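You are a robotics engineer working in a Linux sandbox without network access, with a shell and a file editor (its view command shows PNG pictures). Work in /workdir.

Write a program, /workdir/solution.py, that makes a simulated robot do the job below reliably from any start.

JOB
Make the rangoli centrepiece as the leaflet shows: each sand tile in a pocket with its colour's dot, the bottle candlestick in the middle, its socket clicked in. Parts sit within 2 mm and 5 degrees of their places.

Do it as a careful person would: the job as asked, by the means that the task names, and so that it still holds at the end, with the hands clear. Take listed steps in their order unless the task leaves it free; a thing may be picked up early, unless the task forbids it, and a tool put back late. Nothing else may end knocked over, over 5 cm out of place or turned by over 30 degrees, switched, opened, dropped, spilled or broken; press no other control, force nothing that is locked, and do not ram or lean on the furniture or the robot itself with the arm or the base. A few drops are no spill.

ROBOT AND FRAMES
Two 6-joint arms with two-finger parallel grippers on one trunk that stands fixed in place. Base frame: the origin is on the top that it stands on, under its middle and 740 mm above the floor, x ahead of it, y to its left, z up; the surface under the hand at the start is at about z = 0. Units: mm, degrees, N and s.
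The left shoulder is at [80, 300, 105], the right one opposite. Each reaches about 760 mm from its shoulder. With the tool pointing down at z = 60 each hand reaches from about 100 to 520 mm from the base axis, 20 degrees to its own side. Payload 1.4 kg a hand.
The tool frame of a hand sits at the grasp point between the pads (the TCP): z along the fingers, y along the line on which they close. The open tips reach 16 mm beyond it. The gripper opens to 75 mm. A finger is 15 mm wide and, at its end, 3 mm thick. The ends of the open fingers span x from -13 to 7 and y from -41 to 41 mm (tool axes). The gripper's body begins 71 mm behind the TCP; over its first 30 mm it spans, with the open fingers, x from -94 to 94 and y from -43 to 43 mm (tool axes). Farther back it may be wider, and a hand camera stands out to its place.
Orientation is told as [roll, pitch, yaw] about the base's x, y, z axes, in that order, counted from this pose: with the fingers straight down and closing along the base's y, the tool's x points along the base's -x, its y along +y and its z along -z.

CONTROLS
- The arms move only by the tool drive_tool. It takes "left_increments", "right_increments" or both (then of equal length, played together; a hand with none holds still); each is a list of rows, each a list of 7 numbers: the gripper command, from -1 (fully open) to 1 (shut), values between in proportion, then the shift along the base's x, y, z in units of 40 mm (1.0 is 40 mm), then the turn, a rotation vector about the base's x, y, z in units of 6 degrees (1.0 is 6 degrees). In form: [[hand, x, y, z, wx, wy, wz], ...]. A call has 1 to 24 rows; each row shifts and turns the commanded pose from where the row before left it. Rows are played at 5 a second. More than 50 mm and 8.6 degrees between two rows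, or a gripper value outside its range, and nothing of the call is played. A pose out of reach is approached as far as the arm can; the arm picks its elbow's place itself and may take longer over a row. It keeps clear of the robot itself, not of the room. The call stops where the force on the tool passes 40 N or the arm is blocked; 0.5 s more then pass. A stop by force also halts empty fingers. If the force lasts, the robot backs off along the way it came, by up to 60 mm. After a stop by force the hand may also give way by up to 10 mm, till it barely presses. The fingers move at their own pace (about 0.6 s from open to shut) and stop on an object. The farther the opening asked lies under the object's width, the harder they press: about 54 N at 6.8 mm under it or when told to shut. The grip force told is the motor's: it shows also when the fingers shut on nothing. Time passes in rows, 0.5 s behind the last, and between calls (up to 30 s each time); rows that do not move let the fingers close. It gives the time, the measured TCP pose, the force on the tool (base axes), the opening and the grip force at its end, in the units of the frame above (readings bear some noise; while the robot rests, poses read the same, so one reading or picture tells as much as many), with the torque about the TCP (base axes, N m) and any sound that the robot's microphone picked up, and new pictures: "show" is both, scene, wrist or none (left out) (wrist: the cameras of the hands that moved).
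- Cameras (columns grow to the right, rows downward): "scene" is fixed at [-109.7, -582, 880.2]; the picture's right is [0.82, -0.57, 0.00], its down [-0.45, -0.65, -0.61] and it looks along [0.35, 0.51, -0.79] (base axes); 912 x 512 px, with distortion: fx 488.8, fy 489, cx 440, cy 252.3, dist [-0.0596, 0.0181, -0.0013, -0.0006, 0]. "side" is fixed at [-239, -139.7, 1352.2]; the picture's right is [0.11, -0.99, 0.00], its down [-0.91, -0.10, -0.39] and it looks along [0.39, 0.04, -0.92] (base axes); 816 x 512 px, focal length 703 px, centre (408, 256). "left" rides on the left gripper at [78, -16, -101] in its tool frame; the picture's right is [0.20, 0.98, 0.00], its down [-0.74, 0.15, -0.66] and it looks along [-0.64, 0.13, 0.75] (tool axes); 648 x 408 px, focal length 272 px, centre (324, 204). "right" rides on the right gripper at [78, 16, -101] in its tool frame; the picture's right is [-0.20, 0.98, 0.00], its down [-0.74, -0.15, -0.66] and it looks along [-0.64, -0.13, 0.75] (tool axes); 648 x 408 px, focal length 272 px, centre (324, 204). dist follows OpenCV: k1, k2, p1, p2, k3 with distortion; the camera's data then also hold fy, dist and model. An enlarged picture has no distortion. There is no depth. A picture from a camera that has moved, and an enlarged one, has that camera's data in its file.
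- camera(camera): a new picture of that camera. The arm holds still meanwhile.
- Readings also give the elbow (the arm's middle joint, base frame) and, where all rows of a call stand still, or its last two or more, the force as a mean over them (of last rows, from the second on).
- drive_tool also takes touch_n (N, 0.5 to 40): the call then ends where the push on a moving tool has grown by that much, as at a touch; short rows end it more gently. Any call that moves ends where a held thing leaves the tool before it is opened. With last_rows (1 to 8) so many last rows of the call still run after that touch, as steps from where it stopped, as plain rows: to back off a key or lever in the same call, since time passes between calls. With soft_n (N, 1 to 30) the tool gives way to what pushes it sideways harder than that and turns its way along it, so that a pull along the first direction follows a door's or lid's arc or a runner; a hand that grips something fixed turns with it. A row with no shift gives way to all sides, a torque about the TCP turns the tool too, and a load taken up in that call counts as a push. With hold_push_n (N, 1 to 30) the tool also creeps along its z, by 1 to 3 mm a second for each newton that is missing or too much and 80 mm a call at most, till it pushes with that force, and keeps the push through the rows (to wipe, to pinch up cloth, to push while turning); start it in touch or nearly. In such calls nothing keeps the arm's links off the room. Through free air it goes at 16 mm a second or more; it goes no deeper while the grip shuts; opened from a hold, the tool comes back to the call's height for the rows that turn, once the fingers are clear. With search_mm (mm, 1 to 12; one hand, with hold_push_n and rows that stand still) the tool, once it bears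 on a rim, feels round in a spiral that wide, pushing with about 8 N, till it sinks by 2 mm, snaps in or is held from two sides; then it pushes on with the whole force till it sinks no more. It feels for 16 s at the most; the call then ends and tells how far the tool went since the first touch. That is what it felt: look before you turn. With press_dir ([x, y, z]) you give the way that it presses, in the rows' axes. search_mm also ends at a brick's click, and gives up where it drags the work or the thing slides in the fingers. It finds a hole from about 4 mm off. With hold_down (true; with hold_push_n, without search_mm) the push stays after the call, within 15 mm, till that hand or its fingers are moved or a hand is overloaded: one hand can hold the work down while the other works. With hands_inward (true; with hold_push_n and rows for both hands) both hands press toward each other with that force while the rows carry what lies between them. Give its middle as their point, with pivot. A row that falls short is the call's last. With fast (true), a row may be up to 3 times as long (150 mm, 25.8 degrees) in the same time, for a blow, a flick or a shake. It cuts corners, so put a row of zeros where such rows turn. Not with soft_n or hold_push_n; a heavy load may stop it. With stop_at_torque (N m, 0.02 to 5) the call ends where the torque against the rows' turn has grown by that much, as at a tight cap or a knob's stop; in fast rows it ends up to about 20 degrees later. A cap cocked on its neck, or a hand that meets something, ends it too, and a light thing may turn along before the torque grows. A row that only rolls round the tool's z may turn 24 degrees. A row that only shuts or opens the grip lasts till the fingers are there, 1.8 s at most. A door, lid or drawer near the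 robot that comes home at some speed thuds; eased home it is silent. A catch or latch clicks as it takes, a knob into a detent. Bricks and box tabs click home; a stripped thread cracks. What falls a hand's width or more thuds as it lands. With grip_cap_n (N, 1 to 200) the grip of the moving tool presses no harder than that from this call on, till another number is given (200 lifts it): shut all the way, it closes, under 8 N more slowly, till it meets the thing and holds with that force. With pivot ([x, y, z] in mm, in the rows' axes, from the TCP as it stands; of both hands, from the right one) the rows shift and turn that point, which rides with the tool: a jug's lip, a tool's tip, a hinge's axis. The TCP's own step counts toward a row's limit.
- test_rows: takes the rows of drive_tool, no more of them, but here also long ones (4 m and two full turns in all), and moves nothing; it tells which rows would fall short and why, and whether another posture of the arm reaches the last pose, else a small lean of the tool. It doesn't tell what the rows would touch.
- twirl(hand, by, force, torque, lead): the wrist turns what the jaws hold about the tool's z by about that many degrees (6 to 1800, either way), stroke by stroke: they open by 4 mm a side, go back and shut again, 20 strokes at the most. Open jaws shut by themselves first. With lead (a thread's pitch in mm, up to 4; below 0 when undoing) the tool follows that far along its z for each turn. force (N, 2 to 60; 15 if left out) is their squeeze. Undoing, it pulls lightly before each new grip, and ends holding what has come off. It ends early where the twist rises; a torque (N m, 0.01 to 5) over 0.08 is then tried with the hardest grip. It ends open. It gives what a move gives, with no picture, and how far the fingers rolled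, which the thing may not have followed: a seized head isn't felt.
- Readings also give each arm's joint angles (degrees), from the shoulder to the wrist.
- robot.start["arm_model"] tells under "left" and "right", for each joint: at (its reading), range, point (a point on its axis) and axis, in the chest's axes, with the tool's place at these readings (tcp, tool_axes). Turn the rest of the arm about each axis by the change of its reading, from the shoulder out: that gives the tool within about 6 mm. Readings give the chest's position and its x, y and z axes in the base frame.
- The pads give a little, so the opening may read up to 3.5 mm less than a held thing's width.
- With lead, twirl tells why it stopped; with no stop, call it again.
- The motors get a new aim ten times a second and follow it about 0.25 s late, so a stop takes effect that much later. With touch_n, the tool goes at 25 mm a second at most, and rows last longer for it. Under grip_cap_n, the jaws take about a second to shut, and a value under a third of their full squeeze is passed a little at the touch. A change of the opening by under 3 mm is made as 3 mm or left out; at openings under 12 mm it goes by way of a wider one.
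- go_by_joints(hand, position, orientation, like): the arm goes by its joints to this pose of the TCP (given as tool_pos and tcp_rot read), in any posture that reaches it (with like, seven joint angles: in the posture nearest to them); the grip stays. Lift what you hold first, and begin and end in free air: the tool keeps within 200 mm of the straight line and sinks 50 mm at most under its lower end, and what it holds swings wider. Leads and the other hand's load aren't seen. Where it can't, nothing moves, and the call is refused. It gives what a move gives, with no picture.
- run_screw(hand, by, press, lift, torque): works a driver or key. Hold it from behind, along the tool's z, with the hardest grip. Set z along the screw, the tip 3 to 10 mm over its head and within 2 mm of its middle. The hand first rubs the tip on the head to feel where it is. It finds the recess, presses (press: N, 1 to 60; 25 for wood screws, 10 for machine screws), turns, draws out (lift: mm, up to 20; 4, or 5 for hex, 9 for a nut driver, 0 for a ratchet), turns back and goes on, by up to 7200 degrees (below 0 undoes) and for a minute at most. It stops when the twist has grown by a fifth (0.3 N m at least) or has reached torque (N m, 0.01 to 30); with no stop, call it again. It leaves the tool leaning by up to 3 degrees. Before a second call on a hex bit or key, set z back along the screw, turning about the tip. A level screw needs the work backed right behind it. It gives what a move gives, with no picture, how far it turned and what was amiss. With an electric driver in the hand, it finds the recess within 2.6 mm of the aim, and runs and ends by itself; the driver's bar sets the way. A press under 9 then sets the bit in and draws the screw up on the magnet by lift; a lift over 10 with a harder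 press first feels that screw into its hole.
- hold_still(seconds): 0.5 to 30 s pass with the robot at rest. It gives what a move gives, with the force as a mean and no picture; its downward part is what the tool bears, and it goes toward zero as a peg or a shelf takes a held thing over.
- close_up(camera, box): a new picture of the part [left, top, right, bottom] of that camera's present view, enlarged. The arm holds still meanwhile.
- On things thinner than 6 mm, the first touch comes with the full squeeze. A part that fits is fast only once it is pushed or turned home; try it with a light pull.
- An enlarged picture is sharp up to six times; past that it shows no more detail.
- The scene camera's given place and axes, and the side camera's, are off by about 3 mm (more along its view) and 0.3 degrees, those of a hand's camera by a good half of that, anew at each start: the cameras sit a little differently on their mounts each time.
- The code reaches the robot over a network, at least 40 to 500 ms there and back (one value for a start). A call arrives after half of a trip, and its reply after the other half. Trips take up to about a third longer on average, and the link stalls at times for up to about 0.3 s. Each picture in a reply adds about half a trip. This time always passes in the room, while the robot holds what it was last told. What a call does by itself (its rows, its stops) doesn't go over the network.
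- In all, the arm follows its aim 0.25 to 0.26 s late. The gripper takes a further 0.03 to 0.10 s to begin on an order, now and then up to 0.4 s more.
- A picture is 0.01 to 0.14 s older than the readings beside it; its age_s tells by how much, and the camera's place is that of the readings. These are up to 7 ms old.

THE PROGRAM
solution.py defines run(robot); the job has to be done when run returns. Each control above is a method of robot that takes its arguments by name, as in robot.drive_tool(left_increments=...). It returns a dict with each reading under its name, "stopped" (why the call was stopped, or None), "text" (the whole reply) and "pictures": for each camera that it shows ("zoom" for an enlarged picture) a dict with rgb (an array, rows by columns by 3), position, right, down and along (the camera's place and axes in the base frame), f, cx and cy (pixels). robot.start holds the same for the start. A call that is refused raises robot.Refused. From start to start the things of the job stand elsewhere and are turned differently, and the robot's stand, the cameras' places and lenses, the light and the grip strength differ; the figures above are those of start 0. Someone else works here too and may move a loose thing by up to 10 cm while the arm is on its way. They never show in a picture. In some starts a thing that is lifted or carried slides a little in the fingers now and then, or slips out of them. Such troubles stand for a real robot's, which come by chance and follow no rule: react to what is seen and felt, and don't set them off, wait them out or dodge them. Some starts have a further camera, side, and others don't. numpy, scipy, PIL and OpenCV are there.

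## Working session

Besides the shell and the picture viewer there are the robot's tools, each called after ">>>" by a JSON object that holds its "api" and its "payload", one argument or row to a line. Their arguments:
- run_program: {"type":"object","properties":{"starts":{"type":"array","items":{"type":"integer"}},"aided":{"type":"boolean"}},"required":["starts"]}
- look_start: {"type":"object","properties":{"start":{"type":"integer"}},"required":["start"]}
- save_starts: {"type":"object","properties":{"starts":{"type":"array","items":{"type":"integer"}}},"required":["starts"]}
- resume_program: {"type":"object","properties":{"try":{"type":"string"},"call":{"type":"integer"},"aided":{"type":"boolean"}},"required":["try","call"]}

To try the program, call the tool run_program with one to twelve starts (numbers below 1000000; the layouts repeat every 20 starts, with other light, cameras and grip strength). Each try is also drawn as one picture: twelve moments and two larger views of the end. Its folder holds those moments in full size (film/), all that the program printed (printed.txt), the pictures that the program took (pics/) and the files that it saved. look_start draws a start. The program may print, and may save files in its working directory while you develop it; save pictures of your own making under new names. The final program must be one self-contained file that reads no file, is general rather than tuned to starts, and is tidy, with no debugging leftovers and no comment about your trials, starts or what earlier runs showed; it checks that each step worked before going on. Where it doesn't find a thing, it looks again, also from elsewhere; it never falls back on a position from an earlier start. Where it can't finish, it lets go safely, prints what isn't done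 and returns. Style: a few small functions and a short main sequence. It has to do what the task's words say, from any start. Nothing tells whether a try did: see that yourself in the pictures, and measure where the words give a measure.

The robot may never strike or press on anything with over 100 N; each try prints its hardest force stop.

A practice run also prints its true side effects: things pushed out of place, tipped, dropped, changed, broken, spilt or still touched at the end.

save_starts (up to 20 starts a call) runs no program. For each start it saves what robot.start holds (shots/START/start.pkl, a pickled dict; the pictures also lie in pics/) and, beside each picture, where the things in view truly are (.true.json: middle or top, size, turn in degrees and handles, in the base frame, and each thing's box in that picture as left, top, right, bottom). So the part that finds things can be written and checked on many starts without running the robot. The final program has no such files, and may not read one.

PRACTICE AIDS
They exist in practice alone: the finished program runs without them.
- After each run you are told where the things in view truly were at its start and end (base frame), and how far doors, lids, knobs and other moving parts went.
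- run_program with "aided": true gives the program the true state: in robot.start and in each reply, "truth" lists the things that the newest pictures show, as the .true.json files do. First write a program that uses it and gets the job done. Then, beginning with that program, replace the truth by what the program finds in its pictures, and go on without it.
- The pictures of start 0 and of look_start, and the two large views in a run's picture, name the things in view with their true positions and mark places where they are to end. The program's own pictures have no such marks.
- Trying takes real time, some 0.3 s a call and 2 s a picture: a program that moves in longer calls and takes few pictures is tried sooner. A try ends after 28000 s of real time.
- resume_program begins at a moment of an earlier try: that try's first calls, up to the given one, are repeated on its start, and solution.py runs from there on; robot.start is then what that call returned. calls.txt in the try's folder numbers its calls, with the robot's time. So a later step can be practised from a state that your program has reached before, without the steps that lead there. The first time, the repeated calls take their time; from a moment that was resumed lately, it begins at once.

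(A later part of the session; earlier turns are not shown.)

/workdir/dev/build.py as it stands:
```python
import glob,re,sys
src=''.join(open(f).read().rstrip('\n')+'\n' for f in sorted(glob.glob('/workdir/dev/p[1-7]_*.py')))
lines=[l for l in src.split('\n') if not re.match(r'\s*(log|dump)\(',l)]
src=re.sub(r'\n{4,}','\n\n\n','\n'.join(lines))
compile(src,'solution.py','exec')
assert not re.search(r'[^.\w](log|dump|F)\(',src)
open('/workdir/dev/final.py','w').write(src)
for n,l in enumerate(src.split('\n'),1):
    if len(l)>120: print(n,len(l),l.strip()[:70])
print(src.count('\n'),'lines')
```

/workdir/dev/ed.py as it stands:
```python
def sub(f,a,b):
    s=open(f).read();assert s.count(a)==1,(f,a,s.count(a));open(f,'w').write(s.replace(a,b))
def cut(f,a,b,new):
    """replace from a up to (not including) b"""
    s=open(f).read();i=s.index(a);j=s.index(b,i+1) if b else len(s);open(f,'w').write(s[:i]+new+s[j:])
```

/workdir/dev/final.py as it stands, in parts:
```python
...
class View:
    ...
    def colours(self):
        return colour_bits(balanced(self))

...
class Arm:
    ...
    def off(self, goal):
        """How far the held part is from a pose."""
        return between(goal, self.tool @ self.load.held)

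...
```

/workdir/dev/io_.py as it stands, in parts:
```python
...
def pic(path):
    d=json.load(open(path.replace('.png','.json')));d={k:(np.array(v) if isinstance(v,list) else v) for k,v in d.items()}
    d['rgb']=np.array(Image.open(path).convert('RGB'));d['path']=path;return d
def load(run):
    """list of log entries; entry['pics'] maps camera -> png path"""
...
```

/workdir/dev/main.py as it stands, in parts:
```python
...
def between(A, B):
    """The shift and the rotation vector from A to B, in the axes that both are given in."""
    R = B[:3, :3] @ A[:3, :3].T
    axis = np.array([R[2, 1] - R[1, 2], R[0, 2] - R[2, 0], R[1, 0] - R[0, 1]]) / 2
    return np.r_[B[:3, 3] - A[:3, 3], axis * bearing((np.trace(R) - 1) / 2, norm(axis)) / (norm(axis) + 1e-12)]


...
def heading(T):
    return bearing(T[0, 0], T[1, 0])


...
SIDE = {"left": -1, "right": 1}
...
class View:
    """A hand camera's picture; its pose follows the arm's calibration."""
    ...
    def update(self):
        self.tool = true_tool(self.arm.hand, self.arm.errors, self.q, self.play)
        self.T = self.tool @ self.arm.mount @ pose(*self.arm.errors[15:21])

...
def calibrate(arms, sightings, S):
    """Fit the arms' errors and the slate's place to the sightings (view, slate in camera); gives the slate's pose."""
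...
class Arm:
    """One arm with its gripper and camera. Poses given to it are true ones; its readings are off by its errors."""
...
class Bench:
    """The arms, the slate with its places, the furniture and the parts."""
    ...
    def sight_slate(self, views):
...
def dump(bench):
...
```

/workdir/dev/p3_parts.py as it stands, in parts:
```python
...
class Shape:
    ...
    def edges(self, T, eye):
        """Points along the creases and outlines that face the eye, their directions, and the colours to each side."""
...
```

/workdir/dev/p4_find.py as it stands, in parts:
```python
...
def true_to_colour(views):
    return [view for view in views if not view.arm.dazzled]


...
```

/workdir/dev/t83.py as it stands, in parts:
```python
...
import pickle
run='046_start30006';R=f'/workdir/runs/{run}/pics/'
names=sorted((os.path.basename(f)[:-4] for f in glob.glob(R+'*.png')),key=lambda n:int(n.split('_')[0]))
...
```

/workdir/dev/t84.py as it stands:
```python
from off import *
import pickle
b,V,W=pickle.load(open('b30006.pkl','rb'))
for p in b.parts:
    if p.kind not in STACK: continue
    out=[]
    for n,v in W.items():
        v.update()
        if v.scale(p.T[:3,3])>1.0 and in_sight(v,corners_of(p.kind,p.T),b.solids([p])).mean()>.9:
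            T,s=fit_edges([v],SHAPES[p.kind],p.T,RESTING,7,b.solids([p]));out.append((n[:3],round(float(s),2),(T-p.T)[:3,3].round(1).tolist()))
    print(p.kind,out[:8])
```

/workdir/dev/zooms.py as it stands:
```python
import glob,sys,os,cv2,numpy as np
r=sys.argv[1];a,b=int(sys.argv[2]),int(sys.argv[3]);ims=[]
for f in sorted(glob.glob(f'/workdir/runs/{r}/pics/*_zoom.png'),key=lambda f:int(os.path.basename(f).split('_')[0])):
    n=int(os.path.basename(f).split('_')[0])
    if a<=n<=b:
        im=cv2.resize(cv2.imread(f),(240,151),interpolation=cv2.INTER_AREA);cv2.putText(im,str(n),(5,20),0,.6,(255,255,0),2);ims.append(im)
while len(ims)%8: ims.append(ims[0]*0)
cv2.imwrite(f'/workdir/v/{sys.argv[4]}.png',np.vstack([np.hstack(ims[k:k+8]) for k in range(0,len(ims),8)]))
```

View /workdir/v/a.png

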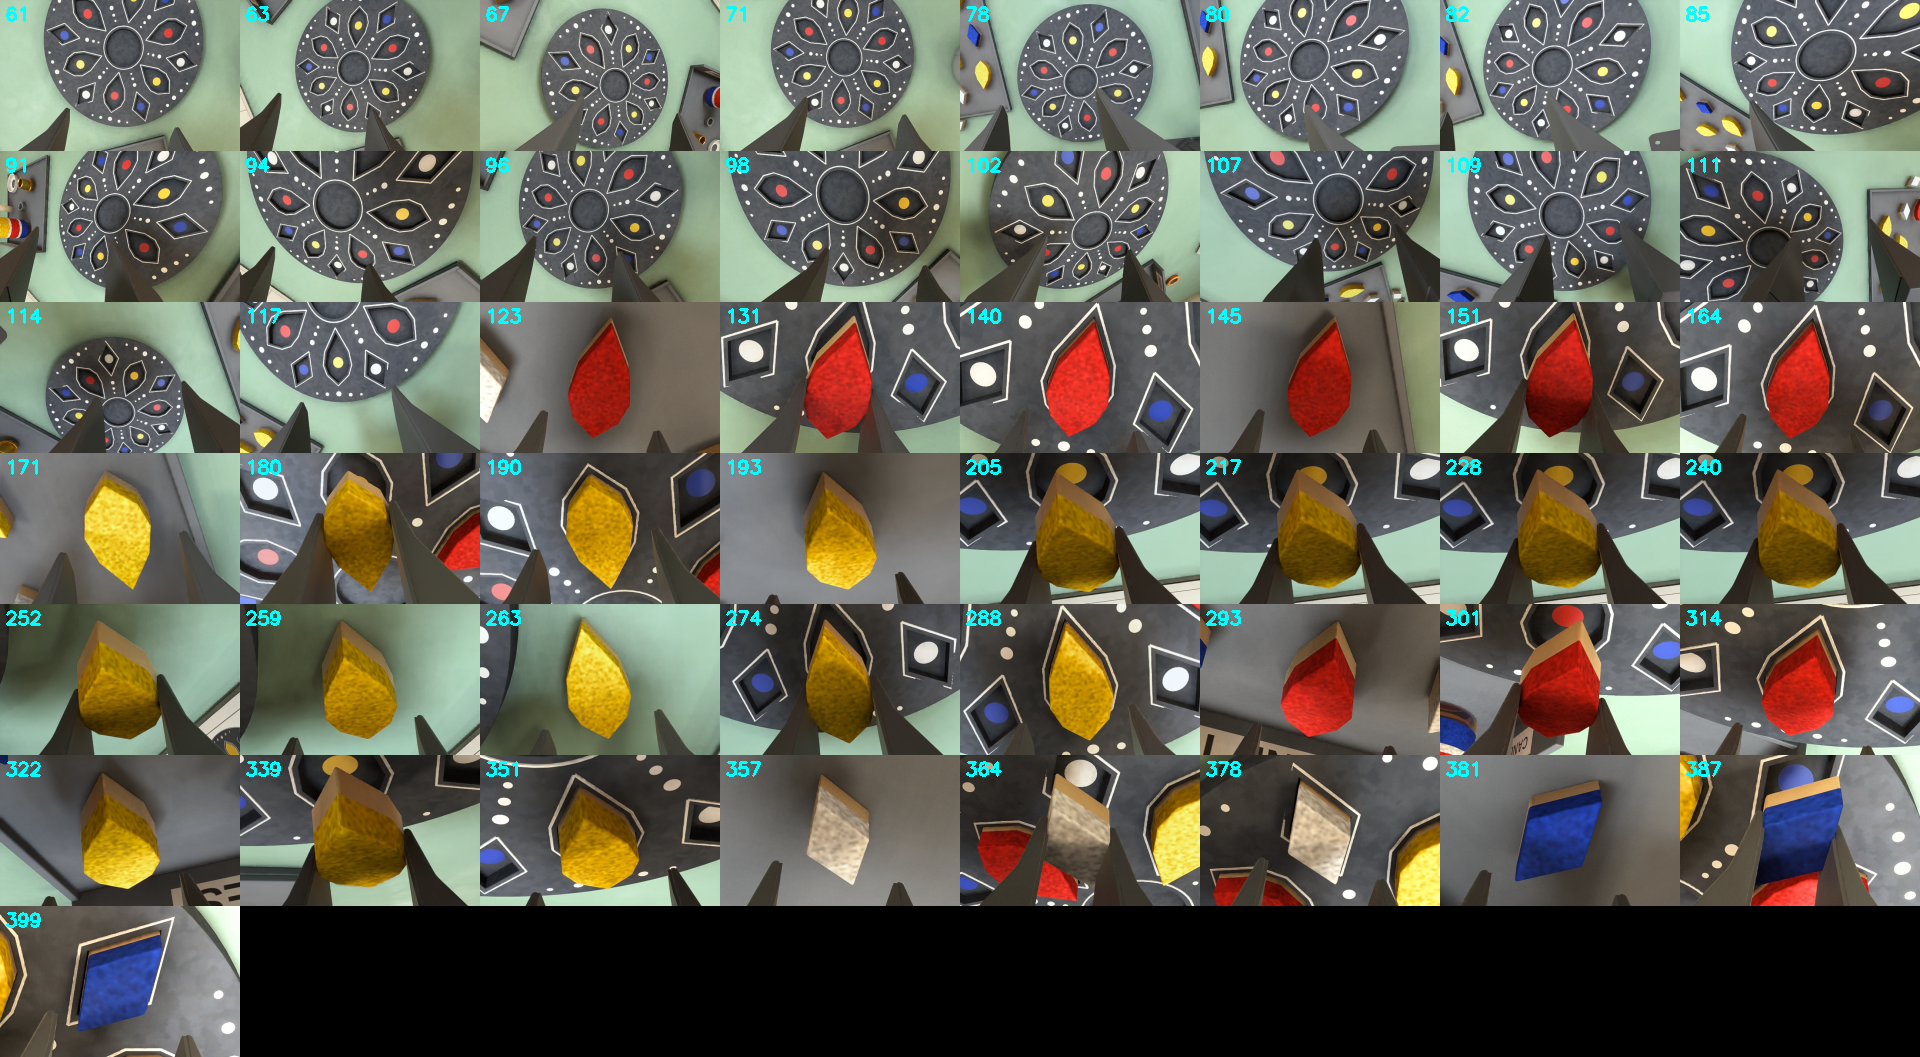

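```bash
cd /workdir/dev; grep -n -A22 "^def calibrate" p2_*.py; cat > t85.py <<'E'
from off import *
import pickle
run='046_start30000';R=f'/workdir/runs/{run}/pics/'
names=sorted((os.path.basename(f)[:-4] for f in glob.glob(R+'*.png')),key=lambda n:int(n.split('_')[0]))
names=[n for n in names if not n.startswith('000')]
st=pickle.load(open('/workdir/shots/30000/start.pkl','rb'))
A={h:Arm(SimpleNamespace(start=st),h) for h in SIDE}
order=['left']*4+['right']*4+['left']*5+['right']*5
V=[View(A[n.split('_')[1]],pic(R+n+'.png')) for n in names[:20]]+[View(A[h],pic(R+n+'.png')) for h,n in zip(order,names[20:38])]
b=Bench(list(A.values()));sg=b.sight_slate(V[:27]);b.slate=calibrate(b.arms,sg,b.slate)
for v in V: v.update()
sg+=b.sight_slate(V[27:37])
E0=[a.errors.copy() for a in b.arms]
def show(sg):
    for a,e in zip(b.arms,E0): a.errors=e.copy()
    S=calibrate(b.arms,sg,b.slate);print(S[:2,3],heading(S))
    for a in b.arms: print(a.errors)
    for v in V: v.update()
    for v,s in sg[-8:]: print(names[V.index(v)],between(S,v.T@s))
    return S
S=show(sg)
good=[(v,s) for v,s in sg if norm(between(S,v.T@s)[:3])<10]
print(len(sg),len(good));S=show(good)
pickle.dump((b.slate,sg,E0),open('s30000.pkl','wb')) if 0 else 0
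E
python t85.py; cd ..;  python dev/zooms.py 046_start30000 440 830 a
```

```text
145:def calibrate(arms, sightings, S):
146-    """Fit the arms' errors and the slate's place to the sightings (view, slate in camera); gives the slate's pose."""
147-    def misfit(x):
148-        for arm, errors in zip(arms, x[3:].reshape(len(arms), -1)):
149-            arm.errors = ERROR_MEAN + ERROR_SPREAD * errors
150-        slate, out = pose(x[0], x[1], SLATE_TOP, rz=x[2]), [x[3:]]
151-        for view, seen in sightings:
152-            view.update()
153-            out.append(between(slate, view.T @ seen) / [0.5, 0.5, 0.5, 0.12, 0.12, 0.12] * 200 / max(200, seen[2, 3]))
154-        return np.concatenate(out)
155-
156-    x = np.r_[S[:2, 3], heading(S), np.ravel([(arm.errors - ERROR_MEAN) / ERROR_SPREAD for arm in arms])]
157-    x = least_squares(misfit, x, max_nfev=8, ftol=1e-2, method="trf", x_scale="jac").x
158-    x = least_squares(misfit, x, loss="soft_l1", f_scale=2, max_nfev=8, ftol=1e-2, x_scale="jac").x
159-    residues = np.abs(misfit(x))
160-    log('cal', len(sightings), F(residues[:len(x) - 3].max(), 1), F(np.sort(residues[len(x) - 3:].reshape(-1, 6).max(1))[-4:], 1))
161-    if residues[:len(x) - 3].max() > 4.5 or (residues[len(x) - 3:].reshape(-1, 6).max(1) > 8).sum() > 2:
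162-        raise Trouble("the slate has not stood still")
163-    return pose(x[0], x[1], SLATE_TOP, rz=x[2])
164-
cal 16 1.2 [0.7, 0.8, 1.1, 1.2]
cal 26 6.4 [3.8, 4.7, 66.2, 88.4]
Traceback (most recent call last):
  File "/workdir/dev/t85.py", line 21, in <module>
    S=show(sg)
  File "/workdir/dev/t85.py", line 16, in show
    S=calibrate(b.arms,sg,b.slate);print(S[:2,3],heading(S))
  File "/workdir/dev/main.py", line 302, in calibrate
    raise Trouble("the slate has not stood still")
main.Trouble: the slate has not stood still
```

View /workdir/v/a.png

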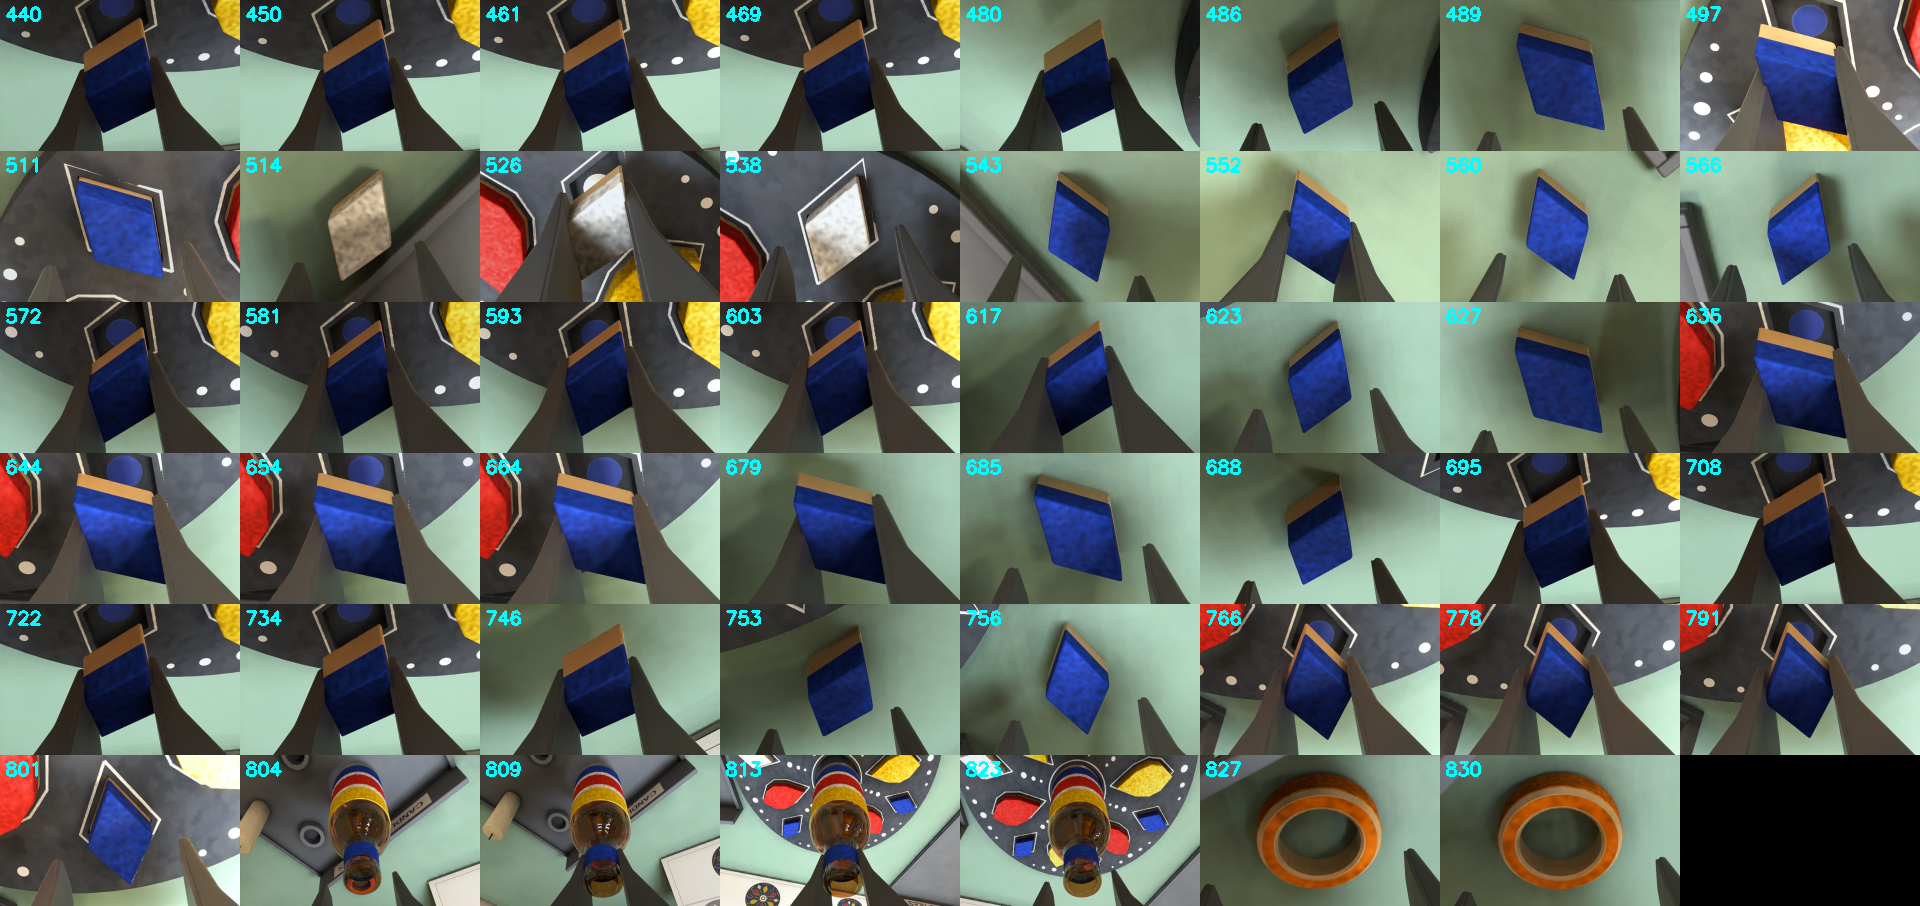

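```bash
cd /workdir/dev; cat > e91.py <<'E'
from ed import sub
import glob
f=glob.glob('p2_*.py')[0]
sub(f,'''    if residues[:len(x) - 3].max() > 4.5 or (residues[len(x) - 3:].reshape(-1, 6).max(1) > 8).sum() > 2:
''','''    agreeing = [seen for seen, off in zip(sightings, residues[len(x) - 3:].reshape(-1, 6)) if off.max() < 8]
    if len(sightings) - len(agreeing) in (1, 2):
        return calibrate(arms, agreeing, S)
    if residues[:len(x) - 3].max() > 4.5 or len(agreeing) < len(sightings):
''')
E
python e91.py; python t85.py; python build.py; diff bak046/final.py final.py
```

```text
cal 16 1.2 [0.7, 0.8, 1.1, 1.2]
cal 26 6.4 [3.8, 4.7, 66.2, 88.4]
cal 24 2.3 [1.2, 1.2, 1.3, 2.2]
[237.72 -96.39] 3.720301195937282
[ 0.59  1.91 -2.7   0.4  -0.85  0.84  0.2  -0.36  1.87  1.03 -2.57  0.37  0.71  0.86  1.46  0.77 -1.25 -0.64 -0.11 -0.03 -0.08  0.11]
[-0.59 -1.91 -1.75  0.13 -0.7   0.13  0.14 -0.25  0.03 -1.32 -0.45  0.27  0.81  0.99  1.93 -0.42  0.75  4.59 -0.01  0.    0.01  0.11]
094_zoom [0.63 0.51 0.04 0.01 0.02 0.09]
096_zoom [ 0.03  0.14  0.09 -0.03  0.02  0.02]
098_zoom [-1.13 -0.54 -0.08 -0.03  0.06 -0.14]
102_zoom [-0.25 -0.08  0.26  0.01 -0.03 -0.1 ]
107_zoom [-0.08 -0.34  0.03  0.04  0.07 -0.1 ]
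109_zoom [-0.01  0.29  0.14 -0.07 -0.01  0.12]
111_zoom [ 44.73 -44.55   0.21  -0.09  -0.04  -1.46]
114_zoom [ 45.1  -42.77   0.16   0.11  -0.22  -1.26]
26 24
cal 24 2.3 [1.2, 1.2, 1.3, 2.2]
[237.72 -96.39] 3.720297593881014
[ 0.59  1.91 -2.7   0.4  -0.85  0.84  0.2  -0.36  1.87  1.03 -2.57  0.37  0.71  0.86  1.46  0.77 -1.25 -0.64 -0.11 -0.03 -0.08  0.11]
[-0.59 -1.91 -1.75  0.13 -0.7   0.13  0.14 -0.25  0.03 -1.32 -0.45  0.27  0.81  0.99  1.93 -0.42  0.75  4.59 -0.01  0.    0.01  0.11]
085_zoom [ 0.16 -0.46 -0.17 -0.02 -0.06  0.01]
091_zoom [-0.05 -0.11 -0.09  0.02 -0.06  0.03]
094_zoom [0.63 0.51 0.04 0.01 0.02 0.09]
096_zoom [ 0.03  0.14  0.09 -0.03  0.02  0.02]
098_zoom [-1.13 -0.54 -0.08 -0.03  0.06 -0.14]
102_zoom [-0.25 -0.08  0.26  0.01 -0.03 -0.1 ]
107_zoom [-0.08 -0.34  0.03  0.04  0.07 -0.1 ]
109_zoom [-0.01  0.29  0.14 -0.07 -0.01  0.12]
465 121 fitting = (view.arm.dazzled | (sides == 0) | (sides & [colours[:, :-4]
1504 lines
299c299,302
<     if residues[:len(x) - 3].max() > 4.5 or (residues[len(x) - 3:].reshape(-1, 6).max(1) > 8).sum() > 2:
---
>     agreeing = [seen for seen, off in zip(sightings, residues[len(x) - 3:].reshape(-1, 6)) if off.max() < 8]
>     if len(sightings) - len(agreeing) in (1, 2):
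>         return calibrate(arms, agreeing, S)
>     if residues[:len(x) - 3].max() > 4.5 or len(agreeing) < len(sightings):
462c465
<     fitting = ((sides == 0) | (sides & [colours[:, :-4], colours[:, 4:]] > 0)).all(0) & (strength > 0)
---
>     fitting = (view.arm.dazzled | (sides == 0) | (sides & [colours[:, :-4], colours[:, 4:]] > 0)).all(0) & (strength > 0)
519a523,531
> def glare(views):
>     """The share of these pictures that is overexposed."""
>     return np.mean([view.rgb.max(2) >= 250 for view in views])
> 
> 
> def true_to_colour(views):
>     return [view for view in views if not view.arm.dazzled]
> 
> 
721a734
>         self.dazzled = False
923c936
<     price = way.price + 10 * sum(norm(between(tool, tried)) < 12 for tried in arm.tried)
---
>     price = way.price + 6 * arm.dazzled + 10 * sum(norm(between(tool, tried)) < 12 for tried in arm.tried)
1011,1012c1024,1026
<         """Bring an arm, by default the nearer one, to where its camera sees the target; gives the arm."""
<         arm, room = arm or min(self.arms, key=lambda arm: norm(target - arm_base(arm.hand))), self.wary_room()
---
>         """Bring an arm, by default the better placed one, to where its camera sees the target; gives the arm."""
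>         arm = arm or min(self.arms, key=lambda arm: (arm.dazzled, norm(target - arm_base(arm.hand))))
>         room = self.wary_room()
1030c1044,1046
<             arm.cast = arm.gain = colour_cast([view for view in views if view.arm is arm])
---
>             own = [view for view in views if view.arm is arm]
>             arm.cast = arm.gain = colour_cast(own)
>             arm.dazzled = glare(own) > max(0.33, glare(views))
1042,1043c1058,1059
<             self.map_table(views)
<             self.places = self.read_places([view for view, _ in sightings])
---
>             self.map_table(true_to_colour(views))
>             self.places = self.read_places(true_to_colour(view for view, _ in sightings))
1111a1128
>         views = true_to_colour(views)
```

```bash
cd /workdir/dev; python - <<'E'
from ed import sub
sub('p3_parts.py','''    fitting = (view.arm.dazzled | (sides == 0) | (sides & [colours[:, :-4], colours[:, 4:]] > 0)).all(0) & (strength > 0)
''','''    any_colour = (sides == 0) | view.arm.dazzled
    fitting = (any_colour | (sides & [colours[:, :-4], colours[:, 4:]] > 0)).all(0) & (strength > 0)
''')
sub('p4_find.py','''def true_to_colour(views):
''','''def true_to_colour(views):
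    """The pictures whose colours can be trusted; a dazzled camera still serves for dots and edges."""
''')
E
python build.py && cp final.py ../solution.py && python t84.py | cut -c1-150 && cd .. && python -c "import solution" && ls runs | grep -c "start400[01][0-9]\b"
```

```text
1506 lines
bottle [('132', 0.91, [-1.3, -0.0, 0.1]), ('480', 0.91, [-1.5, -1.5, -0.3])]
dish [('402', 0.63, [2.1, 0.3, 0.1]), ('560', 0.73, [1.5, 0.7, 0.6]), ('632', 0.81, [1.0, 1.9, -0.2]), ('635', 0.39, [-0.1, 0.9, -0.3])]
ring [('125', 0.95, [0.4, -0.0, -0.2]), ('127', 0.99, [-0.3, 0.4, 0.1]), ('129', 0.96, [0.4, 0.4, -0.2]), ('132', 1.0, [-0.3, 0.9, 0.2]), ('148', 0.99
candle [('125', 0.95, [-0.7, -0.1, 0.3]), ('127', 0.91, [-0.9, 0.0, 0.4]), ('223', 0.98, [-0.7, 0.4, 0.5]), ('226', 0.9, [-0.6, 0.8, 0.1]), ('228', 0.
socket [('281', 0.65, [0.7, -0.7, -0.2]), ('402', 0.84, [1.1, -0.4, 0.1]), ('413', 0.86, [1.9, -0.9, 0.1]), ('560', 0.66, [1.1, 0.0, -0.1]), ('565', 0
0
```

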